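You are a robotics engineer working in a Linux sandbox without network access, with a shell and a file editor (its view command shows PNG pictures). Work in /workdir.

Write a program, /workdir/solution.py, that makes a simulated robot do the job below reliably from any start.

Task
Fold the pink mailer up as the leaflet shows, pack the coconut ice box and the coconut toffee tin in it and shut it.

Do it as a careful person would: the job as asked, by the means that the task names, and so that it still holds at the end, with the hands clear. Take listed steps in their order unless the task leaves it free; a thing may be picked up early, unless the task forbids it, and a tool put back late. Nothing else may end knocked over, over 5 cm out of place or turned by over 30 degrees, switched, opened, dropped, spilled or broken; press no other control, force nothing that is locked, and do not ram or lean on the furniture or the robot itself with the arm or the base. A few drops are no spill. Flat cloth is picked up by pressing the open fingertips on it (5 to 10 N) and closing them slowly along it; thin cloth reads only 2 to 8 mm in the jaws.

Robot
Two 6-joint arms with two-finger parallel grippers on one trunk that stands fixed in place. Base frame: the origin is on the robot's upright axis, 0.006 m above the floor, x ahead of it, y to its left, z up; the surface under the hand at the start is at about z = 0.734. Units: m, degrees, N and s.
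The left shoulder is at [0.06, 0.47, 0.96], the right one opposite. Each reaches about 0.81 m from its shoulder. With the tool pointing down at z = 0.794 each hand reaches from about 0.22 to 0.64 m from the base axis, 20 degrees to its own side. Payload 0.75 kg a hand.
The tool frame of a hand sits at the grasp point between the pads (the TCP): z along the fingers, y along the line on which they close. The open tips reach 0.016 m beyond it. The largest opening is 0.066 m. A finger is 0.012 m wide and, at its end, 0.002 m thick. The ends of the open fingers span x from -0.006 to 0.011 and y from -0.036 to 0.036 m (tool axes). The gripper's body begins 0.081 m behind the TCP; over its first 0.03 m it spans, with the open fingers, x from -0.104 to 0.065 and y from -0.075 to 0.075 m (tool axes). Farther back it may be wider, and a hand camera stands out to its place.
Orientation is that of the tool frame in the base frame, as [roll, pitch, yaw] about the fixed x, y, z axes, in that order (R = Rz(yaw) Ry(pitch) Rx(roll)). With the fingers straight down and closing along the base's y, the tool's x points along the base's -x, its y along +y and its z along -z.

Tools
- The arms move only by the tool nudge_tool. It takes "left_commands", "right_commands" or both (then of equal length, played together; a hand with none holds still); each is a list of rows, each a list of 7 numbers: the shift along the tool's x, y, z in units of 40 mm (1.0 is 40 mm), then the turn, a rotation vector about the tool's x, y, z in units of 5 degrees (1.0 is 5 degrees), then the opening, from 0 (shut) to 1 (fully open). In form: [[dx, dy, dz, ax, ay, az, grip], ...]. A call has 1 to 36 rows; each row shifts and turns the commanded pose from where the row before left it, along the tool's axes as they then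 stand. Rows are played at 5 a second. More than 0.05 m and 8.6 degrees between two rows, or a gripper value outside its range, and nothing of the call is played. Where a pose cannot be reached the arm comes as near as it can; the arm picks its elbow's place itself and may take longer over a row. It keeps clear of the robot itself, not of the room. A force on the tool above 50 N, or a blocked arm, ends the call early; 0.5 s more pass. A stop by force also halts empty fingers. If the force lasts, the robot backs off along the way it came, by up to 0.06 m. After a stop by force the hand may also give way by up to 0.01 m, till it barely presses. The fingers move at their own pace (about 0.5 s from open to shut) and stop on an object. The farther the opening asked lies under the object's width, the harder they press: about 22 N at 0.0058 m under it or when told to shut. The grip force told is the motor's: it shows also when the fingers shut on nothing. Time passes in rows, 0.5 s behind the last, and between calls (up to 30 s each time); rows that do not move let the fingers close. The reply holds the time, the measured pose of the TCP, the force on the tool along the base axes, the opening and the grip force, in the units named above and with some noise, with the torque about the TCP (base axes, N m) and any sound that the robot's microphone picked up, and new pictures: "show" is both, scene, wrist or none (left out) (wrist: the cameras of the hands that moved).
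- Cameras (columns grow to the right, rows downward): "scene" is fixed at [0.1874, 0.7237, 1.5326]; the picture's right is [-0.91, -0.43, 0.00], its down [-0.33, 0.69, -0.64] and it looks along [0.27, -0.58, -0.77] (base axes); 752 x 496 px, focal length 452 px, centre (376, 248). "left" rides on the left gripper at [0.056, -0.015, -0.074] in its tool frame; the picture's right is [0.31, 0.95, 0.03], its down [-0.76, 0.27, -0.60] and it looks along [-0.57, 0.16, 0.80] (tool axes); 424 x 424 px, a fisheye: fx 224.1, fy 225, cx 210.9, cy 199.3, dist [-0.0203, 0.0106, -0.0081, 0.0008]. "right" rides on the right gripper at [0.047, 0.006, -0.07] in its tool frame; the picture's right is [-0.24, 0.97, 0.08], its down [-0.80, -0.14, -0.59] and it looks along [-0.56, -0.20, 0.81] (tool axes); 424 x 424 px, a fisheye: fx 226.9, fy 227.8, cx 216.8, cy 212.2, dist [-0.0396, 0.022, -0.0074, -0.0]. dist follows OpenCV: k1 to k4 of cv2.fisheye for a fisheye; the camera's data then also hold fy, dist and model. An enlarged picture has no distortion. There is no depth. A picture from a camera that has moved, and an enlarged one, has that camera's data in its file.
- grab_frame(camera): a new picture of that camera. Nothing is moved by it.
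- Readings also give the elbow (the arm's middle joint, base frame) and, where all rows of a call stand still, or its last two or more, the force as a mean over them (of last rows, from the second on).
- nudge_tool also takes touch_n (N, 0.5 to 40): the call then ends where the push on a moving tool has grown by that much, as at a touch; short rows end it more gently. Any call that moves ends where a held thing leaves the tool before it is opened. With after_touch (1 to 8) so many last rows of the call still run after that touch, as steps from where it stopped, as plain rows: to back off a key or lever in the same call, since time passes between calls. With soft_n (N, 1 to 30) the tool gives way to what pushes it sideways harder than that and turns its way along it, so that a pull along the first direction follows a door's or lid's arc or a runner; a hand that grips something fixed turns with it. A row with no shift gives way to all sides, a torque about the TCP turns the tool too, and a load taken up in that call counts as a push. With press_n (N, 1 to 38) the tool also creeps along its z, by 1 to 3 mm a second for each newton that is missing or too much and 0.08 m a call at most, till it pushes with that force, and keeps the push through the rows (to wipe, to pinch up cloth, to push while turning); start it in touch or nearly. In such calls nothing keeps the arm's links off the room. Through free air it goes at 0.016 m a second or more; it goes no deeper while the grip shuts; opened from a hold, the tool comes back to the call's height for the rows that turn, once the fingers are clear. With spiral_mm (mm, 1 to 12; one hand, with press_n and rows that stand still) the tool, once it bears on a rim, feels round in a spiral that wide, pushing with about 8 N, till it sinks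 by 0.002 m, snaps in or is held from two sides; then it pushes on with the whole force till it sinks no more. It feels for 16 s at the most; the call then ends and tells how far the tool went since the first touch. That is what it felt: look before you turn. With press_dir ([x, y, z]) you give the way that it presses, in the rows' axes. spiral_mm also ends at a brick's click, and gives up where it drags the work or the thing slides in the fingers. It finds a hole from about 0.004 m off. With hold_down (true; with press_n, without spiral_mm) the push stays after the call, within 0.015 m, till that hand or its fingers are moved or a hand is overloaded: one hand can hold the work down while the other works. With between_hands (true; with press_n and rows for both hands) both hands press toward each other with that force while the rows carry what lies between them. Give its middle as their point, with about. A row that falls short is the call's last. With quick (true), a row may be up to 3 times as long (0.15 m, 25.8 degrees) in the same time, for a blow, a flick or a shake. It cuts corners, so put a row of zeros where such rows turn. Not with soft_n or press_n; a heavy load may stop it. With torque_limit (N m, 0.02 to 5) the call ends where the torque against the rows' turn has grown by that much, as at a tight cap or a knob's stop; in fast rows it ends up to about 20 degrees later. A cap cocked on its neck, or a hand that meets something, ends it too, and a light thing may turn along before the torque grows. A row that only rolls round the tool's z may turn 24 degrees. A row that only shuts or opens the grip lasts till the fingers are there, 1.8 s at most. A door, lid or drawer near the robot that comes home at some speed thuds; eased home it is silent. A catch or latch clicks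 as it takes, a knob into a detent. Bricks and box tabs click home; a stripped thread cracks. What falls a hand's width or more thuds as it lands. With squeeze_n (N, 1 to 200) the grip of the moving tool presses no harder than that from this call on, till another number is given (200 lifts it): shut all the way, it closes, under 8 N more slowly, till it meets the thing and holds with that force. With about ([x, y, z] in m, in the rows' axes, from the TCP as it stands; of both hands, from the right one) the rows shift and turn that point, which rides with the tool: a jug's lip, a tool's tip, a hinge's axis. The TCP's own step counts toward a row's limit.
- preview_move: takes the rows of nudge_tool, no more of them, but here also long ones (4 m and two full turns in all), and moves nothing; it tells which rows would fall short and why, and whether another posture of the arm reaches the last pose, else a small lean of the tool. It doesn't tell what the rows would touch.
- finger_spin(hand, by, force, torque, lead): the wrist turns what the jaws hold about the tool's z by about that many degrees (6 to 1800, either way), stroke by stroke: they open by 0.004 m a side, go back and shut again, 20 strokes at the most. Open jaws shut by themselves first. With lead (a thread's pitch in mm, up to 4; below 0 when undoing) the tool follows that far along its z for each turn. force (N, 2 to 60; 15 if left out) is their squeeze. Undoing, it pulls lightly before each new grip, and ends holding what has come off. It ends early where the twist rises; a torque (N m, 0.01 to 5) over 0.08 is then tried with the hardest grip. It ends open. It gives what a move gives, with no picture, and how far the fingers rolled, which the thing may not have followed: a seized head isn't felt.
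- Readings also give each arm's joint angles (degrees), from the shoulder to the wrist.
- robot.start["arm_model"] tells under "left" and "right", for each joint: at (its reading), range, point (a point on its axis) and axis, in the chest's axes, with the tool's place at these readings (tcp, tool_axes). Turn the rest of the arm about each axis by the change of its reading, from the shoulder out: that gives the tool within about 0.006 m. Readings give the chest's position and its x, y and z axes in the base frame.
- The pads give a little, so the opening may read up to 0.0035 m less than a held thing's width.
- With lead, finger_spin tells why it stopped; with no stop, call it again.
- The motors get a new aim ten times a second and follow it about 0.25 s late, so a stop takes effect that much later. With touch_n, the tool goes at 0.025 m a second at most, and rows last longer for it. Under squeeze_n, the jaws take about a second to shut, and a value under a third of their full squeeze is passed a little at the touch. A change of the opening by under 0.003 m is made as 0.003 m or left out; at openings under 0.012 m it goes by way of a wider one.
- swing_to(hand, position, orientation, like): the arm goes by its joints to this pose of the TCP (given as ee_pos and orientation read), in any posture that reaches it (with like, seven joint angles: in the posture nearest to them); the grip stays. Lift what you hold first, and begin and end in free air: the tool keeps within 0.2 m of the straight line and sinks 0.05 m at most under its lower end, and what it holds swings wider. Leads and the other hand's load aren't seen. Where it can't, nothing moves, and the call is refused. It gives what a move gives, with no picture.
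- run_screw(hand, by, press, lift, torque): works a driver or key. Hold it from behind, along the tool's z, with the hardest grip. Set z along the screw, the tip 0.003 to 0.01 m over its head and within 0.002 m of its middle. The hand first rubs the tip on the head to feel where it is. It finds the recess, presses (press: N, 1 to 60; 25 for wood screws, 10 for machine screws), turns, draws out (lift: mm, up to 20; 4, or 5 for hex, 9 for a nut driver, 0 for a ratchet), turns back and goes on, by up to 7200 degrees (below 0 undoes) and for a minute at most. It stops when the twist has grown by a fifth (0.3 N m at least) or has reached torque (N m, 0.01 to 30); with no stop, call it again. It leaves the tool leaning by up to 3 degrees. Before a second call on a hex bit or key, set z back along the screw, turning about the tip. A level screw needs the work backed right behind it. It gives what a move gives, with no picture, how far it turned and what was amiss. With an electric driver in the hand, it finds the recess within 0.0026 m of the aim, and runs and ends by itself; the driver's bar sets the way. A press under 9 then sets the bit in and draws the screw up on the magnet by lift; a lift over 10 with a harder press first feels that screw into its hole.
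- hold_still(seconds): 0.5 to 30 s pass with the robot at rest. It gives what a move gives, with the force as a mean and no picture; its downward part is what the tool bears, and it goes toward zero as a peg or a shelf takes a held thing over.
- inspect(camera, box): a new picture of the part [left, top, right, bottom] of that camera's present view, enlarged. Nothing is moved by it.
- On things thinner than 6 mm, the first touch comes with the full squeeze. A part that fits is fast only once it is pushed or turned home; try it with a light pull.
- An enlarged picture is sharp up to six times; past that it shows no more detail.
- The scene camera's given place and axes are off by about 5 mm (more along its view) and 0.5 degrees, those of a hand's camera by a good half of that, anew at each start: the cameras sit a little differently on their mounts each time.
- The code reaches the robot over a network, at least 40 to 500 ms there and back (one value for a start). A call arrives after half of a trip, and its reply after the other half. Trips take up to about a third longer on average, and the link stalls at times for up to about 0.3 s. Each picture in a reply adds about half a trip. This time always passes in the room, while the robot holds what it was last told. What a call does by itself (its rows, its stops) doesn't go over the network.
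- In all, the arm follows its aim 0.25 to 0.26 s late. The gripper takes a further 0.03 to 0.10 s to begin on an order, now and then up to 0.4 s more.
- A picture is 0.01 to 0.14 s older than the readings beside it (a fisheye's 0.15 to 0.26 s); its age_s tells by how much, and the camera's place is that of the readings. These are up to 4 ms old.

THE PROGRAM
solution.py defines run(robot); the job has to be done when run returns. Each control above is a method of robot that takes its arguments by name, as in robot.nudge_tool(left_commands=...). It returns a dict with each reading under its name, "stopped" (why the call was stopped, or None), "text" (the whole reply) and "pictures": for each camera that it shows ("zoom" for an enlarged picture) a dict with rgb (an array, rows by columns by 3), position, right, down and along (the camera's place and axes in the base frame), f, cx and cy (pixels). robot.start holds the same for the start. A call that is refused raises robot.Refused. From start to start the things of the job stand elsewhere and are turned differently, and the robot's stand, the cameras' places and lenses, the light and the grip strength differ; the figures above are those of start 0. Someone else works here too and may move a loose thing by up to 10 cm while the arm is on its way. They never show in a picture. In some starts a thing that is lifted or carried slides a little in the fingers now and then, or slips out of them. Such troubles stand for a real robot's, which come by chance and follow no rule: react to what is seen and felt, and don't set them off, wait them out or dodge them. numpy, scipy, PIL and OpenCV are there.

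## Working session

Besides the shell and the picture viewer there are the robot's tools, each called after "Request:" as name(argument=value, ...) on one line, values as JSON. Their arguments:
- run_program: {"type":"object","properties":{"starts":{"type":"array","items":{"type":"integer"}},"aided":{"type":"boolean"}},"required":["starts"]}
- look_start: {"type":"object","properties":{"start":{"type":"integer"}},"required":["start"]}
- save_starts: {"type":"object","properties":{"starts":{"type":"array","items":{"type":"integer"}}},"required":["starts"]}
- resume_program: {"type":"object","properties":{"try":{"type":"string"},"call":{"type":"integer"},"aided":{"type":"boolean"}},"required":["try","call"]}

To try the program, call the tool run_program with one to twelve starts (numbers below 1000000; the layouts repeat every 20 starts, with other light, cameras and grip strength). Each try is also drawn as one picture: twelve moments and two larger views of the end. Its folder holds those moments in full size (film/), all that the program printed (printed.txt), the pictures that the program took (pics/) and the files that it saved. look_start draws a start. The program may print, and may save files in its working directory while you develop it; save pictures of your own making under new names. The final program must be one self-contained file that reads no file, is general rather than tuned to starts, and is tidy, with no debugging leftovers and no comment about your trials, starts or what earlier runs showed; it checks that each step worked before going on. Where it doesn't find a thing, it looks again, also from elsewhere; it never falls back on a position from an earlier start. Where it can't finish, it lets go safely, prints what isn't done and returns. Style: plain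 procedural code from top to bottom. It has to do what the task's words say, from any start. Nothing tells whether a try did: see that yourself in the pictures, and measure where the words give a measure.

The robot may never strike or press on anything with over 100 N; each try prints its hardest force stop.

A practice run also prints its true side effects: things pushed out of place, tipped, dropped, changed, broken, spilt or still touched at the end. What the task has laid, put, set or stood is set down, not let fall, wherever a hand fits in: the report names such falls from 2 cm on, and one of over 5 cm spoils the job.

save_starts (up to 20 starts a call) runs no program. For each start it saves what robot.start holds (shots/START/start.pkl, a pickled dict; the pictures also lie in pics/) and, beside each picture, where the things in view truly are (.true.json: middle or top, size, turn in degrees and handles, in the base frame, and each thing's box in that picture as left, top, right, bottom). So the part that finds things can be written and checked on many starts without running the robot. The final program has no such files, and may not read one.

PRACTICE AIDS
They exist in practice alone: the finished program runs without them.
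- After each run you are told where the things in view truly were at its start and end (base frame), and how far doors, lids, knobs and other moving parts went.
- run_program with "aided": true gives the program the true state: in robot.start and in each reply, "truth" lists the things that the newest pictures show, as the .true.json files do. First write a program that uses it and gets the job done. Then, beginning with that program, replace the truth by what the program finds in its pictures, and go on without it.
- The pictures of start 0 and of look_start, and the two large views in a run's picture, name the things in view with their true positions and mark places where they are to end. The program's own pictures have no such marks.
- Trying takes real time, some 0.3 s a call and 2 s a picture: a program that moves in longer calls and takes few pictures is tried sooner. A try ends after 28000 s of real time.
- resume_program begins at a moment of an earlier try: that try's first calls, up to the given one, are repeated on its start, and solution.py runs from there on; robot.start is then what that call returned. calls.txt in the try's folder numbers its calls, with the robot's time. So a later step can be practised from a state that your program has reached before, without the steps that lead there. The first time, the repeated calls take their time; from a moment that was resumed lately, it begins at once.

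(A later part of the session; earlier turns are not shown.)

Request:
run_program(starts=[94,95,96,97,98,99,100,101,102,103], aided=true)

```text
start 94: the program ran to its end; ended at 1030 s after 531 calls; force stops 0; side effects: none; picture: runs/081_start94/film.png
truly, at the start (base frame, m): pink mailer middle [0.315, 0.001, 0.735], turned -109.0 degrees; coconut ice box middle [0.423, -0.36, 0.747], turned -121.0 degrees; pink mailer inside top [0.319, 0.0, 0.736], turned -109.0 degrees; coconut toffee tin middle [0.376, -0.316, 0.747], turned -34.0 degrees; black sweets tray middle [0.407, -0.341, 0.739], turned -102.0 degrees; pink mailer left outer wall middle [0.353, 0.11, 0.735], turned to -0.0 degrees (shut 90.0, open 0.0); pink mailer back wall middle [0.398, -0.028, 0.735], turned to -0.0 degrees (shut 90.0, open 0.0); pink mailer left back ear middle [0.432, 0.071, 0.735], turned to 0.0 degrees (shut 90.0, open 0.0); pink mailer left wall top middle [0.365, 0.143, 0.735], turned to 0.0 degrees (shut 90.0, open 0.0); pink mailer front wall middle [0.232, 0.031, 0.735], turned to 0.0 degrees (shut 90.0, open 0.0); pink mailer left front ear middle [0.268, 0.129, 0.735], turned to -0.0 degrees (shut 90.0, open 0.0); pink mailer left inner wall middle [0.376, 0.175, 0.735], turned to 0.0 degrees (shut 90.0, open 0.0); pink mailer left lid wing middle [0.512, 0.033, 0.735], turned to 0.0 degrees (shut 90.0, open 0.0); pink mailer lid middle [0.48, -0.057, 0.735], turned to -0.0 degrees (shut 90.0, open 0.0); pink mailer right lid wing middle [0.448, -0.147, 0.735], turned to 0.0 degrees (shut 90.0, open 0.0); pink mailer right outer wall middle [0.277, -0.107, 0.735], turned to -0.0 degrees (shut 90.0, open 0.0)
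truly, at the end (base frame, m): pink mailer middle [0.392, 0.079, 0.735], turned -86.0 degrees; coconut ice box middle [0.393, 0.109, 0.746], turned -170.0 degrees; pink mailer inside top [0.396, 0.079, 0.736], turned -86.0 degrees; coconut toffee tin middle [0.397, 0.051, 0.746], turned -100.0 degrees; black sweets tray middle [0.407, -0.341, 0.739], turned -102.0 degrees; pink mailer left wall top middle [0.386, 0.159, 0.798], turned to 88.3 degrees (shut 90.0, open 0.0); pink mailer left outer wall middle [0.386, 0.162, 0.766], turned to 89.6 degrees (shut 90.0, open 0.0); pink mailer left lid wing middle [0.388, 0.151, 0.772], turned to 89.1 degrees (shut 90.0, open 0.0); pink mailer left inner wall middle [0.387, 0.155, 0.767], turned to 91.1 degrees (shut 90.0, open 0.0)
truly, parts that move: pink mailer left outer wall turns from 90 (shut) to 0 (open) degrees: -0 at the start, -0 to 90.4 on the way, 89.6 at the end; pink mailer back wall turns from 90 (shut) to 0 (open) degrees: -0 at the start, -0.2 to 145.8 on the way, 91.1 at the end; pink mailer left back ear turns from 90 (shut) to 0 (open) degrees: 0 at the start, -34.5 to 156.1 on the way, 89.5 at the end; pink mailer left wall top turns from 90 (shut) to 0 (open) degrees: 0 at the start, -0.1 to 98.2 on the way, 88.3 at the end; pink mailer front wall turns from 90 (shut) to 0 (open) degrees: 0 at the start, 0 to 146 on the way, 89.3 at the end; pink mailer left front ear turns from 90 (shut) to 0 (open) degrees: -0 at the start, -35.9 to 159.6 on the way, 89.5 at the end; pink mailer left inner wall turns from 90 (shut) to 0 (open) degrees: 0 at the start, 0 to 110.2 on the way, 91.1 at the end; pink mailer left lid wing turns from 90 (shut) to 0 (open) degrees: 0 at the start, 0 to 150.6 on the way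, 89.1 at the end
The mailer is folded, packed and shut.

start 95: the program ran to its end; ended at 1275 s after 617 calls; force stops 0; side effects: none; picture: runs/081_start95/film.png
truly, at the start (base frame, m): pink mailer middle [0.343, 0.15, 0.743], turned -91.0 degrees; coconut ice box middle [0.406, -0.207, 0.755], turned -69.0 degrees; pink mailer inside top [0.347, 0.15, 0.745], turned -91.0 degrees; coconut toffee tin middle [0.499, -0.217, 0.755], turned 11.0 degrees; black sweets tray middle [0.451, -0.225, 0.748], turned 87.0 degrees; pink mailer right inner wall middle [0.34, -0.034, 0.743], turned to 0.0 degrees (shut 90.0, open 0.0); pink mailer right wall top middle [0.341, 0.0, 0.743], turned to 0.0 degrees (shut 90.0, open 0.0); pink mailer front wall middle [0.255, 0.151, 0.743], turned to 0.0 degrees (shut 90.0, open 0.0); pink mailer right outer wall middle [0.341, 0.035, 0.743], turned to -0.0 degrees (shut 90.0, open 0.0); pink mailer right front ear middle [0.255, 0.046, 0.743], turned to -0.0 degrees (shut 90.0, open 0.0); pink mailer right back ear middle [0.428, 0.043, 0.743], turned to 0.0 degrees (shut 90.0, open 0.0); pink mailer left front ear middle [0.258, 0.256, 0.743], turned to -0.0 degrees (shut 90.0, open 0.0); pink mailer right lid wing middle [0.516, 0.052, 0.743], turned to 0.0 degrees (shut 90.0, open 0.0); pink mailer left outer wall middle [0.345, 0.265, 0.743], turned to -0.0 degrees (shut 90.0, open 0.0); pink mailer back wall middle [0.431, 0.148, 0.743], turned to -0.0 degrees (shut 90.0, open 0.0); pink mailer left wall top middle [0.345, 0.3, 0.743], turned to 0.0 degrees (shut 90.0, open 0.0)
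truly, at the end (base frame, m): pink mailer middle [0.396, 0.107, 0.743], turned -83.0 degrees; coconut ice box middle [0.394, 0.155, 0.754], turned -174.0 degrees; pink mailer inside top [0.4, 0.108, 0.745], turned -83.0 degrees; coconut toffee tin middle [0.404, 0.082, 0.754], turned -52.0 degrees; pink mailer left wall top middle [0.386, 0.187, 0.807], turned to 90.4 degrees (shut 90.0, open 0.0); pink mailer left outer wall middle [0.386, 0.19, 0.775], turned to 89.6 degrees (shut 90.0, open 0.0); pink mailer left lid wing middle [0.389, 0.179, 0.781], turned to 90.2 degrees (shut 90.0, open 0.0); black sweets tray middle [0.451, -0.225, 0.748], turned 87.0 degrees; pink mailer lid middle [0.397, 0.107, 0.804], turned to 91.3 degrees (shut 90.0, open 0.0)
truly, parts that move: pink mailer right inner wall turns from 90 (shut) to 0 (open) degrees: 0 at the start, 0 to 111.4 on the way, 87.5 at the end; pink mailer right wall top turns from 90 (shut) to 0 (open) degrees: 0 at the start, -0.1 to 93.8 on the way, 91.8 at the end; pink mailer front wall turns from 90 (shut) to 0 (open) degrees: 0 at the start, 0 to 145.8 on the way, 89.4 at the end; pink mailer right outer wall turns from 90 (shut) to 0 (open) degrees: -0 at the start, -0.3 to 90.5 on the way, 89.6 at the end; pink mailer right front ear turns from 90 (shut) to 0 (open) degrees: -0 at the start, -20.7 to 162.8 on the way, 89.5 at the end; pink mailer right back ear turns from 90 (shut) to 0 (open) degrees: 0 at the start, -23.1 to 151.9 on the way, 89.5 at the end; pink mailer left front ear turns from 90 (shut) to 0 (open) degrees: -0 at the start, -37 to 159.5 on the way, 89.5 at the end; pink mailer right lid wing turns from 90 (shut) to 0 (open) degrees: 0 at the start, -18.3 to 156.6 on the way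, 92.1 at the end
Trouble at "fold the right walls": it found no way there; nothing moved.
Trouble at "shut the lid": the lid does not go home.
The mailer is folded, packed and shut.

start 96: the program ran to its end; ended at 1597 s after 716 calls; force stops 0; side effects: none; picture: runs/081_start96/film.png
truly, at the start (base frame, m): pink mailer middle [0.362, 0.114, 0.744], turned -97.0 degrees; coconut ice box middle [0.368, -0.241, 0.757], turned -92.0 degrees; pink mailer inside top [0.366, 0.114, 0.746], turned -97.0 degrees; coconut toffee tin middle [0.271, -0.255, 0.756], turned -99.0 degrees; pink mailer front wall middle [0.275, 0.124, 0.744], turned to 0.0 degrees (shut 90.0, open 0.0); pink mailer right inner wall middle [0.341, -0.069, 0.744], turned to 0.0 degrees (shut 90.0, open 0.0); pink mailer left outer wall middle [0.376, 0.228, 0.744], turned to -0.0 degrees (shut 90.0, open 0.0); pink mailer left front ear middle [0.288, 0.229, 0.744], turned to -0.0 degrees (shut 90.0, open 0.0); pink mailer back wall middle [0.45, 0.104, 0.744], turned to -0.0 degrees (shut 90.0, open 0.0); pink mailer right outer wall middle [0.349, 0.0, 0.744], turned to -0.0 degrees (shut 90.0, open 0.0); pink mailer right front ear middle [0.264, 0.02, 0.744], turned to -0.0 degrees (shut 90.0, open 0.0); pink mailer right wall top middle [0.345, -0.035, 0.744], turned to 0.0 degrees (shut 90.0, open 0.0); black sweets tray middle [0.328, -0.245, 0.749], turned -70.0 degrees; pink mailer left wall top middle [0.38, 0.263, 0.744], turned to 0.0 degrees (shut 90.0, open 0.0); pink mailer left back ear middle [0.461, 0.208, 0.744], turned to 0.0 degrees (shut 90.0, open 0.0); pink mailer right back ear middle [0.436, 0.0, 0.744], turned to 0.0 degrees (shut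 90.0, open 0.0)
truly, at the end (base frame, m): pink mailer middle [0.39, 0.079, 0.744], turned -86.0 degrees; coconut ice box middle [0.392, 0.112, 0.756], turned -171.0 degrees; pink mailer inside top [0.394, 0.079, 0.746], turned -86.0 degrees; coconut toffee tin middle [0.402, 0.044, 0.755], turned 108.0 degrees; black sweets tray middle [0.328, -0.245, 0.749], turned -70.0 degrees; pink mailer left wall top middle [0.384, 0.158, 0.807], turned to 89.1 degrees (shut 90.0, open 0.0); pink mailer left outer wall middle [0.384, 0.162, 0.776], turned to 89.6 degrees (shut 90.0, open 0.0); pink mailer left lid wing middle [0.386, 0.149, 0.782], turned to 92.3 degrees (shut 90.0, open 0.0); pink mailer left inner wall middle [0.384, 0.155, 0.776], turned to 90.2 degrees (shut 90.0, open 0.0)
truly, parts that move: pink mailer front wall turns from 90 (shut) to 0 (open) degrees: 0 at the start, 0 to 145.5 on the way, 89.3 at the end; pink mailer right inner wall turns from 90 (shut) to 0 (open) degrees: 0 at the start, -8.2 to 112.9 on the way, 90.3 at the end; pink mailer left outer wall turns from 90 (shut) to 0 (open) degrees: -0 at the start, -0 to 90.5 on the way, 89.6 at the end; pink mailer left front ear turns from 90 (shut) to 0 (open) degrees: -0 at the start, -36.1 to 163.2 on the way, 89.5 at the end; pink mailer back wall turns from 90 (shut) to 0 (open) degrees: -0 at the start, -0 to 146.1 on the way, 91.1 at the end; pink mailer right outer wall turns from 90 (shut) to 0 (open) degrees: -0 at the start, -0.4 to 91 on the way, 89.6 at the end; pink mailer right front ear turns from 90 (shut) to 0 (open) degrees: -0 at the start, -20.6 to 163.1 on the way, 89.5 at the end; pink mailer right wall top turns from 90 (shut) to 0 (open) degrees: 0 at the start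, -0.1 to 93.8 on the way, 89 at the end
Trouble at "fold the right walls": the right wall springs open.
The mailer is folded, packed and shut.

start 97: the program ran to its end; ended at 1101 s after 538 calls; force stops 0; side effects: none; picture: runs/081_start97/film.png
truly, at the start (base frame, m): pink mailer middle [0.358, 0.13, 0.749], turned -66.0 degrees; coconut ice box middle [0.55, -0.177, 0.761], turned -154.0 degrees; pink mailer inside top [0.361, 0.132, 0.75], turned -66.0 degrees; coconut toffee tin middle [0.579, -0.298, 0.76], turned -114.0 degrees; pink mailer back wall middle [0.438, 0.166, 0.749], turned to -0.0 degrees (shut 90.0, open 0.0); pink mailer left back ear middle [0.394, 0.261, 0.749], turned to 0.0 degrees (shut 90.0, open 0.0); pink mailer left outer wall middle [0.311, 0.235, 0.749], turned to -0.0 degrees (shut 90.0, open 0.0); pink mailer left wall top middle [0.296, 0.267, 0.749], turned to 0.0 degrees (shut 90.0, open 0.0); pink mailer front wall middle [0.278, 0.094, 0.749], turned to 0.0 degrees (shut 90.0, open 0.0); pink mailer lid middle [0.517, 0.201, 0.749], turned to -0.0 degrees (shut 90.0, open 0.0); pink mailer left front ear middle [0.236, 0.19, 0.749], turned to -0.0 degrees (shut 90.0, open 0.0); pink mailer left lid wing middle [0.478, 0.288, 0.749], turned to 0.0 degrees (shut 90.0, open 0.0); pink mailer right back ear middle [0.48, 0.07, 0.749], turned to 0.0 degrees (shut 90.0, open 0.0); pink mailer left inner wall middle [0.282, 0.298, 0.749], turned to 0.0 degrees (shut 90.0, open 0.0); pink mailer right outer wall middle [0.405, 0.025, 0.749], turned to -0.0 degrees (shut 90.0, open 0.0); pink mailer right front ear middle [0.322, -0.001, 0.749], turned to -0.0 degrees (shut 90.0, open 0.0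)
truly, at the end (base frame, m): pink mailer middle [0.399, 0.08, 0.749], turned -86.0 degrees; coconut ice box middle [0.4, 0.117, 0.76], turned -171.0 degrees; pink mailer inside top [0.403, 0.08, 0.75], turned -86.0 degrees; coconut toffee tin middle [0.409, 0.051, 0.759], turned -117.0 degrees; pink mailer left wall top middle [0.394, 0.16, 0.812], turned to 89.4 degrees (shut 90.0, open 0.0); pink mailer left outer wall middle [0.393, 0.163, 0.78], turned to 89.6 degrees (shut 90.0, open 0.0); pink mailer left lid wing middle [0.395, 0.152, 0.786], turned to 89.1 degrees (shut 90.0, open 0.0); black sweets tray middle [0.566, -0.23, 0.753], turned 11.0 degrees
truly, parts that move: pink mailer back wall turns from 90 (shut) to 0 (open) degrees: -0 at the start, -0 to 146.6 on the way, 91.1 at the end; pink mailer left back ear turns from 90 (shut) to 0 (open) degrees: 0 at the start, -35.8 to 154.9 on the way, 89.5 at the end; pink mailer left outer wall turns from 90 (shut) to 0 (open) degrees: -0 at the start, -0 to 90.4 on the way, 89.6 at the end; pink mailer left wall top turns from 90 (shut) to 0 (open) degrees: 0 at the start, 0 to 98.3 on the way, 89.4 at the end; pink mailer front wall turns from 90 (shut) to 0 (open) degrees: 0 at the start, 0 to 146.9 on the way, 89.3 at the end; pink mailer lid turns from 90 (shut) to 0 (open) degrees: -0 at the start, -1.3 to 91.3 on the way, 91.3 at the end; pink mailer left front ear turns from 90 (shut) to 0 (open) degrees: -0 at the start, -35.6 to 161.8 on the way, 89.5 at the end; pink mailer left lid wing turns from 90 (shut) to 0 (open) degrees: 0 at the start, 0 to 150 on the way, 89.1 at the end
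The mailer is folded, packed and shut.

start 98: the program ran to its end; ended at 1090 s after 543 calls; force stops 0; side effects: none; picture: runs/081_start98/film.png
truly, at the start (base frame, m): pink mailer middle [0.323, 0.063, 0.733], turned -85.0 degrees; coconut ice box middle [0.456, -0.249, 0.745], turned -77.0 degrees; pink mailer inside top [0.327, 0.063, 0.734], turned -85.0 degrees; coconut toffee tin middle [0.392, -0.268, 0.745], turned -129.0 degrees; black sweets tray middle [0.434, -0.258, 0.737], turned -94.0 degrees; pink mailer right inner wall middle [0.34, -0.121, 0.733], turned to 0.0 degrees (shut 90.0, open 0.0); pink mailer front wall middle [0.236, 0.054, 0.733], turned to 0.0 degrees (shut 90.0, open 0.0); pink mailer right front ear middle [0.247, -0.05, 0.733], turned to -0.0 degrees (shut 90.0, open 0.0); pink mailer right outer wall middle [0.334, -0.052, 0.733], turned to -0.0 degrees (shut 90.0, open 0.0); pink mailer right wall top middle [0.337, -0.087, 0.733], turned to 0.0 degrees (shut 90.0, open 0.0); pink mailer back wall middle [0.411, 0.071, 0.733], turned to -0.0 degrees (shut 90.0, open 0.0); pink mailer left front ear middle [0.227, 0.159, 0.733], turned to -0.0 degrees (shut 90.0, open 0.0); pink mailer left outer wall middle [0.312, 0.177, 0.733], turned to -0.0 degrees (shut 90.0, open 0.0); pink mailer right back ear middle [0.419, -0.034, 0.733], turned to 0.0 degrees (shut 90.0, open 0.0); pink mailer left wall top middle [0.309, 0.212, 0.733], turned to 0.0 degrees (shut 90.0, open 0.0); pink mailer left back ear middle [0.399, 0.175, 0.733], turned to 0.0 degrees (shut 90.0, open 0.0)
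truly, at the end (base frame, m): pink mailer middle [0.397, 0.086, 0.733], turned -86.0 degrees; coconut ice box middle [0.403, 0.118, 0.744], turned -172.0 degrees; pink mailer inside top [0.401, 0.086, 0.734], turned -86.0 degrees; coconut toffee tin middle [0.404, 0.052, 0.744], turned -133.0 degrees; black sweets tray middle [0.434, -0.258, 0.737], turned -94.0 degrees; pink mailer left wall top middle [0.391, 0.166, 0.796], turned to 90.9 degrees (shut 90.0, open 0.0); pink mailer left outer wall middle [0.391, 0.169, 0.765], turned to 89.6 degrees (shut 90.0, open 0.0); pink mailer left lid wing middle [0.393, 0.158, 0.77], turned to 89.1 degrees (shut 90.0, open 0.0); pink mailer left inner wall middle [0.392, 0.162, 0.765], turned to 88.4 degrees (shut 90.0, open 0.0)
truly, parts that move: pink mailer right inner wall turns from 90 (shut) to 0 (open) degrees: 0 at the start, 0 to 111.2 on the way, 88.1 at the end; pink mailer front wall turns from 90 (shut) to 0 (open) degrees: 0 at the start, 0 to 143.8 on the way, 89.3 at the end; pink mailer right front ear turns from 90 (shut) to 0 (open) degrees: -0 at the start, -15.6 to 160.1 on the way, 89.5 at the end; pink mailer right outer wall turns from 90 (shut) to 0 (open) degrees: -0 at the start, -2.1 to 90.4 on the way, 89.6 at the end; pink mailer right wall top turns from 90 (shut) to 0 (open) degrees: 0 at the start, -0.1 to 99.1 on the way, 91.3 at the end; pink mailer back wall turns from 90 (shut) to 0 (open) degrees: -0 at the start, -0.2 to 143.6 on the way, 91 at the end; pink mailer left front ear turns from 90 (shut) to 0 (open) degrees: -0 at the start, -35.3 to 161.1 on the way, 89.5 at the end; pink mailer left outer wall turns from 90 (shut) to 0 (open) degrees: -0 at the start, -0 to 90.4 on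 the way, 89.6 at the end
The mailer is folded, packed and shut.

start 99: the program ran to its end; ended at 1102 s after 536 calls; force stops 0; side effects: none; picture: runs/081_start99/film.png
truly, at the start (base frame, m): pink mailer middle [0.317, -0.016, 0.749], turned -84.0 degrees; coconut ice box middle [0.492, -0.355, 0.762], turned -174.0 degrees; pink mailer inside top [0.321, -0.015, 0.751], turned -84.0 degrees; coconut toffee tin middle [0.428, -0.289, 0.762], turned -21.0 degrees; pink mailer left back ear middle [0.392, 0.098, 0.749], turned to 0.0 degrees (shut 90.0, open 0.0); pink mailer left outer wall middle [0.305, 0.099, 0.749], turned to -0.0 degrees (shut 90.0, open 0.0); pink mailer back wall middle [0.405, -0.007, 0.749], turned to -0.0 degrees (shut 90.0, open 0.0); pink mailer left wall top middle [0.301, 0.133, 0.749], turned to 0.0 degrees (shut 90.0, open 0.0); pink mailer left inner wall middle [0.298, 0.168, 0.749], turned to 0.0 degrees (shut 90.0, open 0.0); pink mailer left front ear middle [0.22, 0.08, 0.749], turned to -0.0 degrees (shut 90.0, open 0.0); pink mailer left lid wing middle [0.481, 0.097, 0.749], turned to 0.0 degrees (shut 90.0, open 0.0); pink mailer front wall middle [0.23, -0.025, 0.749], turned to 0.0 degrees (shut 90.0, open 0.0); pink mailer lid middle [0.49, 0.002, 0.749], turned to -0.0 degrees (shut 90.0, open 0.0); pink mailer right back ear middle [0.414, -0.111, 0.749], turned to 0.0 degrees (shut 90.0, open 0.0); pink mailer right outer wall middle [0.329, -0.13, 0.749], turned to -0.0 degrees (shut 90.0, open 0.0); pink mailer right lid wing middle [0.501, -0.092, 0.749], turned to 0.0 degrees (shut 90.0, open 0.0)
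truly, at the end (base frame, m): pink mailer middle [0.391, 0.086, 0.749], turned -84.0 degrees; coconut ice box middle [0.394, 0.12, 0.761], turned -172.0 degrees; pink mailer inside top [0.395, 0.087, 0.751], turned -84.0 degrees; coconut toffee tin middle [0.401, 0.057, 0.761], turned 37.0 degrees; black sweets tray middle [0.462, -0.313, 0.754], turned -149.0 degrees; pink mailer left wall top middle [0.382, 0.166, 0.812], turned to 92.7 degrees (shut 90.0, open 0.0); pink mailer left outer wall middle [0.382, 0.169, 0.781], turned to 89.6 degrees (shut 90.0, open 0.0); pink mailer left lid wing middle [0.384, 0.158, 0.787], turned to 90.3 degrees (shut 90.0, open 0.0); pink mailer left inner wall middle [0.382, 0.162, 0.781], turned to 86.6 degrees (shut 90.0, open 0.0); pink mailer lid middle [0.391, 0.086, 0.81], turned to 91.2 degrees (shut 90.0, open 0.0)
truly, parts that move: pink mailer left back ear turns from 90 (shut) to 0 (open) degrees: 0 at the start, -34.5 to 157.8 on the way, 89.5 at the end; pink mailer left outer wall turns from 90 (shut) to 0 (open) degrees: -0 at the start, -0 to 90.5 on the way, 89.6 at the end; pink mailer back wall turns from 90 (shut) to 0 (open) degrees: -0 at the start, -0.2 to 144.4 on the way, 91.1 at the end; pink mailer left wall top turns from 90 (shut) to 0 (open) degrees: 0 at the start, 0 to 99.1 on the way, 92.7 at the end; pink mailer left inner wall turns from 90 (shut) to 0 (open) degrees: 0 at the start, 0 to 111.7 on the way, 86.6 at the end; pink mailer left front ear turns from 90 (shut) to 0 (open) degrees: -0 at the start, -36.6 to 160 on the way, 89.5 at the end; pink mailer left lid wing turns from 90 (shut) to 0 (open) degrees: 0 at the start, -1.4 to 152.9 on the way, 90.3 at the end; pink mailer front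 wall turns from 90 (shut) to 0 (open) degrees: 0 at the start, 0 to 145.4 on the way, 89.3 at the end
The mailer is folded, packed and shut.

start 100: the program ran to its end; ended at 1060 s after 563 calls; force stops 0; side effects: none; picture: runs/081_start100/film.png
truly, at the start (base frame, m): pink mailer middle [0.351, 0.272, 0.735], turned -67.0 degrees; coconut ice box middle [0.534, -0.185, 0.747], turned -163.0 degrees; pink mailer inside top [0.355, 0.274, 0.736], turned -67.0 degrees; coconut toffee tin middle [0.523, -0.086, 0.748], turned -93.0 degrees; pink mailer left back ear middle [0.389, 0.403, 0.735], turned to 0.0 degrees (shut 90.0, open 0.0); pink mailer back wall middle [0.432, 0.307, 0.735], turned to -0.0 degrees (shut 90.0, open 0.0); pink mailer left outer wall middle [0.306, 0.378, 0.735], turned to -0.0 degrees (shut 90.0, open 0.0); pink mailer left lid wing middle [0.474, 0.429, 0.735], turned to 0.0 degrees (shut 90.0, open 0.0); pink mailer left wall top middle [0.292, 0.41, 0.735], turned to 0.0 degrees (shut 90.0, open 0.0); pink mailer lid middle [0.511, 0.341, 0.735], turned to -0.0 degrees (shut 90.0, open 0.0); pink mailer left inner wall middle [0.278, 0.442, 0.735], turned to 0.0 degrees (shut 90.0, open 0.0); pink mailer left front ear middle [0.23, 0.335, 0.735], turned to -0.0 degrees (shut 90.0, open 0.0); pink mailer right back ear middle [0.472, 0.21, 0.735], turned to 0.0 degrees (shut 90.0, open 0.0); pink mailer front wall middle [0.27, 0.238, 0.735], turned to 0.0 degrees (shut 90.0, open 0.0); pink mailer right lid wing middle [0.549, 0.254, 0.735], turned to 0.0 degrees (shut 90.0, open 0.0); pink mailer right outer wall middle [0.396, 0.167, 0.735], turned to -0.0 degrees (shut 90.0, open 0.0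)
truly, at the end (base frame, m): pink mailer middle [0.391, 0.084, 0.735], turned -85.0 degrees; coconut ice box middle [0.395, 0.12, 0.746], turned -172.0 degrees; pink mailer inside top [0.395, 0.084, 0.736], turned -85.0 degrees; coconut toffee tin middle [0.405, 0.052, 0.747], turned 172.0 degrees; pink mailer left wall top middle [0.384, 0.164, 0.798], turned to 88.9 degrees (shut 90.0, open 0.0); pink mailer left outer wall middle [0.384, 0.167, 0.767], turned to 89.6 degrees (shut 90.0, open 0.0); pink mailer left lid wing middle [0.386, 0.155, 0.773], turned to 92.8 degrees (shut 90.0, open 0.0)
truly, parts that move: pink mailer left back ear turns from 90 (shut) to 0 (open) degrees: 0 at the start, -41 to 163.1 on the way, 89.5 at the end; pink mailer back wall turns from 90 (shut) to 0 (open) degrees: -0 at the start, -0.2 to 150.8 on the way, 91.1 at the end; pink mailer left outer wall turns from 90 (shut) to 0 (open) degrees: -0 at the start, -0 to 90.5 on the way, 89.6 at the end; pink mailer left lid wing turns from 90 (shut) to 0 (open) degrees: 0 at the start, 0 to 158.4 on the way, 92.8 at the end; pink mailer left wall top turns from 90 (shut) to 0 (open) degrees: 0 at the start, 0 to 99.1 on the way, 88.9 at the end; pink mailer lid turns from 90 (shut) to 0 (open) degrees: -0 at the start, -1.5 to 91.3 on the way, 91.2 at the end; pink mailer left inner wall turns from 90 (shut) to 0 (open) degrees: 0 at the start, 0 to 110.8 on the way, 90.5 at the end; pink mailer left front ear turns from 90 (shut) to 0 (open) degrees: -0 at the start, -40 to 161.8 on the way, 89.5 at the end
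The mailer is folded, packed and shut.

start 101: the program ran to its end; ended at 1103 s after 533 calls; force stops 0; side effects: none; picture: runs/081_start101/film.png
truly, at the start (base frame, m): pink mailer middle [0.305, 0.019, 0.741], turned -109.0 degrees; coconut ice box middle [0.367, -0.392, 0.753], turned -161.0 degrees; pink mailer inside top [0.309, 0.018, 0.743], turned -109.0 degrees; coconut toffee tin middle [0.418, -0.315, 0.753], turned 25.0 degrees; pink mailer back wall middle [0.389, -0.009, 0.741], turned to -0.0 degrees (shut 90.0, open 0.0); pink mailer left back ear middle [0.421, 0.091, 0.741], turned to 0.0 degrees (shut 90.0, open 0.0); pink mailer left outer wall middle [0.342, 0.128, 0.741], turned to -0.0 degrees (shut 90.0, open 0.0); pink mailer left wall top middle [0.353, 0.161, 0.741], turned to 0.0 degrees (shut 90.0, open 0.0); pink mailer front wall middle [0.222, 0.047, 0.741], turned to 0.0 degrees (shut 90.0, open 0.0); pink mailer left front ear middle [0.257, 0.146, 0.741], turned to -0.0 degrees (shut 90.0, open 0.0); pink mailer lid middle [0.47, -0.037, 0.741], turned to -0.0 degrees (shut 90.0, open 0.0); pink mailer left inner wall middle [0.364, 0.194, 0.741], turned to 0.0 degrees (shut 90.0, open 0.0); pink mailer left lid wing middle [0.501, 0.053, 0.741], turned to 0.0 degrees (shut 90.0, open 0.0); pink mailer right back ear middle [0.353, -0.108, 0.741], turned to 0.0 degrees (shut 90.0, open 0.0); pink mailer right outer wall middle [0.268, -0.09, 0.741], turned to -0.0 degrees (shut 90.0, open 0.0); black sweets tray middle [0.379, -0.362, 0.746], turned 149.0 degrees
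truly, at the end (base frame, m): pink mailer middle [0.403, 0.083, 0.741], turned -85.0 degrees; coconut ice box middle [0.404, 0.112, 0.752], turned 8.0 degrees; pink mailer inside top [0.406, 0.083, 0.743], turned -85.0 degrees; coconut toffee tin middle [0.414, 0.051, 0.752], turned 51.0 degrees; black sweets tray middle [0.379, -0.362, 0.746], turned 149.0 degrees; pink mailer left wall top middle [0.395, 0.163, 0.804], turned to 91.0 degrees (shut 90.0, open 0.0); pink mailer left outer wall middle [0.395, 0.166, 0.773], turned to 89.6 degrees (shut 90.0, open 0.0); pink mailer left lid wing middle [0.397, 0.155, 0.779], turned to 89.0 degrees (shut 90.0, open 0.0); pink mailer left inner wall middle [0.396, 0.159, 0.773], turned to 88.4 degrees (shut 90.0, open 0.0)
truly, parts that move: pink mailer back wall turns from 90 (shut) to 0 (open) degrees: -0 at the start, -0.7 to 146.4 on the way, 91 at the end; pink mailer left back ear turns from 90 (shut) to 0 (open) degrees: 0 at the start, -35.6 to 158.5 on the way, 89.5 at the end; pink mailer left outer wall turns from 90 (shut) to 0 (open) degrees: -0 at the start, -0 to 90.4 on the way, 89.6 at the end; pink mailer left wall top turns from 90 (shut) to 0 (open) degrees: 0 at the start, -0.1 to 99.2 on the way, 91 at the end; pink mailer front wall turns from 90 (shut) to 0 (open) degrees: 0 at the start, 0 to 147.4 on the way, 89.3 at the end; pink mailer left front ear turns from 90 (shut) to 0 (open) degrees: -0 at the start, -38.5 to 160.3 on the way, 89.5 at the end; pink mailer lid turns from 90 (shut) to 0 (open) degrees: -0 at the start, -1.9 to 91.3 on the way, 91.3 at the end; pink mailer left inner wall turns from 90 (shut) to 0 (open) degrees: 0 at the start, 0 to 114.7 on the way, 88.4 at the end
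The mailer is folded, packed and shut.

start 102: the program ran to its end; ended at 980 s after 463 calls; force stops 0; side effects: none; picture: runs/081_start102/film.png
truly, at the start (base frame, m): pink mailer middle [0.4, 0.257, 0.747], turned -47.0 degrees; coconut ice box middle [0.564, 0.02, 0.759], turned 59.0 degrees; pink mailer inside top [0.403, 0.259, 0.748], turned -47.0 degrees; coconut toffee tin middle [0.608, -0.065, 0.76], turned -32.0 degrees; pink mailer front wall middle [0.336, 0.197, 0.747], turned to 0.0 degrees (shut 90.0, open 0.0); pink mailer back wall middle [0.465, 0.317, 0.747], turned to -0.0 degrees (shut 90.0, open 0.0); pink mailer left outer wall middle [0.322, 0.341, 0.747], turned to -0.0 degrees (shut 90.0, open 0.0); pink mailer left front ear middle [0.265, 0.274, 0.747], turned to -0.0 degrees (shut 90.0, open 0.0); pink mailer left back ear middle [0.392, 0.393, 0.747], turned to 0.0 degrees (shut 90.0, open 0.0); pink mailer left wall top middle [0.298, 0.366, 0.747], turned to 0.0 degrees (shut 90.0, open 0.0); pink mailer right outer wall middle [0.479, 0.173, 0.747], turned to -0.0 degrees (shut 90.0, open 0.0); pink mailer right front ear middle [0.409, 0.121, 0.747], turned to -0.0 degrees (shut 90.0, open 0.0); pink mailer right back ear middle [0.535, 0.239, 0.747], turned to 0.0 degrees (shut 90.0, open 0.0); pink mailer left inner wall middle [0.275, 0.391, 0.747], turned to 0.0 degrees (shut 90.0, open 0.0); pink mailer right wall top middle [0.503, 0.147, 0.747], turned to 0.0 degrees (shut 90.0, open 0.0); pink mailer lid middle [0.528, 0.376, 0.747], turned to -0.0 degrees (shut 90.0, open 0.0)
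truly, at the end (base frame, m): pink mailer middle [0.339, 0.054, 0.747], turned -85.0 degrees; coconut ice box middle [0.564, 0.02, 0.759], turned 59.0 degrees; pink mailer inside top [0.343, 0.054, 0.748], turned -85.0 degrees; coconut toffee tin middle [0.608, -0.065, 0.76], turned -32.0 degrees; pink mailer left lid wing middle [0.388, 0.154, 0.865], turned to 0.0 degrees (shut 90.0, open 0.0); pink mailer tuck flap middle [0.397, 0.059, 0.947], turned to -0.0 degrees (shut 90.0, open 0.0); pink mailer left wall top middle [0.332, 0.134, 0.81], turned to 92.6 degrees (shut 90.0, open 0.0); pink mailer left outer wall middle [0.332, 0.137, 0.779], turned to 89.6 degrees (shut 90.0, open 0.0); pink mailer left back ear middle [0.364, 0.136, 0.777], turned to 89.5 degrees (shut 90.0, open 0.0); pink mailer left inner wall middle [0.332, 0.13, 0.779], turned to 86.7 degrees (shut 90.0, open 0.0); pink mailer left front ear middle [0.301, 0.131, 0.777], turned to 89.5 degrees (shut 90.0, open 0.0); pink mailer lid middle [0.396, 0.059, 0.865], turned to 0.4 degrees (shut 90.0, open 0.0)
truly, parts that move: pink mailer front wall turns from 90 (shut) to 0 (open) degrees: 0 at the start, 0 to 145.9 on the way, 89.7 at the end; pink mailer back wall turns from 90 (shut) to 0 (open) degrees: -0 at the start, -0 to 144.9 on the way, 89.4 at the end; pink mailer left outer wall turns from 90 (shut) to 0 (open) degrees: -0 at the start, -0 to 90.5 on the way, 89.6 at the end; pink mailer left front ear turns from 90 (shut) to 0 (open) degrees: -0 at the start, -37.3 to 160.1 on the way, 89.5 at the end; pink mailer left back ear turns from 90 (shut) to 0 (open) degrees: 0 at the start, -33.7 to 159.7 on the way, 89.5 at the end; pink mailer left wall top turns from 90 (shut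) to 0 (open) degrees: 0 at the start, -0.1 to 98.9 on the way, 92.6 at the end; pink mailer right outer wall turns from 90 (shut) to 0 (open) degrees: -0 at the start, -4.2 to 90.4 on the way, 89.6 at the end; pink mailer right front ear turns from 90 (shut) to 0 (open) degrees: -0 at the start, -21.6 to 162.9 on the way, 89.5 at the end
Trouble at "pack the coconut ice box": the toffee tin is not to be seen.
Trouble at "pack the coconut ice box": the toffee tin is not to be seen.
Trouble at "pack the coconut ice box": the toffee tin is not to be seen.
Trouble at "pack the coconut ice box": the toffee tin is not to be seen.
Not done: pack the coconut ice box; pack the coconut toffee tin; fold the tuck flap; fold the right wing in; fold the left wing in; shut the lid.

start 103: the program ran to its end; ended at 1145 s after 556 calls; force stops 0; side effects: none; picture: runs/081_start103/film.png
truly, at the start (base frame, m): pink mailer middle [0.318, 0.143, 0.738], turned -70.0 degrees; coconut ice box middle [0.49, -0.18, 0.751], turned 14.0 degrees; pink mailer inside top [0.321, 0.144, 0.739], turned -70.0 degrees; coconut toffee tin middle [0.458, -0.097, 0.75], turned 123.0 degrees; black sweets tray middle [0.465, -0.15, 0.742], turned -166.0 degrees; pink mailer right inner wall middle [0.38, -0.031, 0.738], turned to 0.0 degrees (shut 90.0, open 0.0); pink mailer back wall middle [0.401, 0.173, 0.738], turned to -0.0 degrees (shut 90.0, open 0.0); pink mailer left back ear middle [0.364, 0.271, 0.738], turned to 0.0 degrees (shut 90.0, open 0.0); pink mailer right wall top middle [0.368, 0.002, 0.738], turned to 0.0 degrees (shut 90.0, open 0.0); pink mailer left outer wall middle [0.279, 0.251, 0.738], turned to -0.0 degrees (shut 90.0, open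 0.0); pink mailer lid middle [0.482, 0.202, 0.738], turned to -0.0 degrees (shut 90.0, open 0.0); pink mailer left lid wing middle [0.45, 0.291, 0.738], turned to 0.0 degrees (shut 90.0, open 0.0); pink mailer right back ear middle [0.435, 0.073, 0.738], turned to 0.0 degrees (shut 90.0, open 0.0); pink mailer left wall top middle [0.267, 0.284, 0.738], turned to 0.0 degrees (shut 90.0, open 0.0); pink mailer right outer wall middle [0.356, 0.035, 0.738], turned to -0.0 degrees (shut 90.0, open 0.0); pink mailer front wall middle [0.235, 0.113, 0.738], turned to 0.0 degrees (shut 90.0, open 0.0)
truly, at the end (base frame, m): pink mailer middle [0.398, 0.084, 0.738], turned -85.0 degrees; coconut ice box middle [0.402, 0.13, 0.75], turned -173.0 degrees; pink mailer inside top [0.402, 0.085, 0.739], turned -85.0 degrees; coconut toffee tin middle [0.405, 0.057, 0.749], turned -62.0 degrees; pink mailer left wall top middle [0.391, 0.164, 0.801], turned to 89.4 degrees (shut 90.0, open 0.0); pink mailer left outer wall middle [0.391, 0.168, 0.77], turned to 89.6 degrees (shut 90.0, open 0.0); pink mailer left lid wing middle [0.393, 0.156, 0.776], turned to 90.7 degrees (shut 90.0, open 0.0); mailer leaflet middle [0.693, 0.314, 0.869], turned -83.0 degrees
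truly, parts that move: pink mailer right inner wall turns from 90 (shut) to 0 (open) degrees: 0 at the start, 0 to 110.4 on the way, 89.3 at the end; pink mailer back wall turns from 90 (shut) to 0 (open) degrees: -0 at the start, -0.1 to 146.7 on the way, 91.1 at the end; pink mailer left back ear turns from 90 (shut) to 0 (open) degrees: 0 at the start, -36.6 to 159 on the way, 89.5 at the end; pink mailer right wall top turns from 90 (shut) to 0 (open) degrees: 0 at the start, -0.1 to 90.5 on the way, 90 at the end; pink mailer left outer wall turns from 90 (shut) to 0 (open) degrees: -0 at the start, -0 to 90.5 on the way, 89.6 at the end; pink mailer lid turns from 90 (shut) to 0 (open) degrees: -0 at the start, -1 to 91.3 on the way, 91.3 at the end; pink mailer left lid wing turns from 90 (shut) to 0 (open) degrees: 0 at the start, 0 to 154.3 on the way, 90.7 at the end; pink mailer right back ear turns from 90 (shut) to 0 (open) degrees: 0 at the start, -24.7 to 156.6 on the way, 89.5 at the end
The mailer is folded, packed and shut.
```

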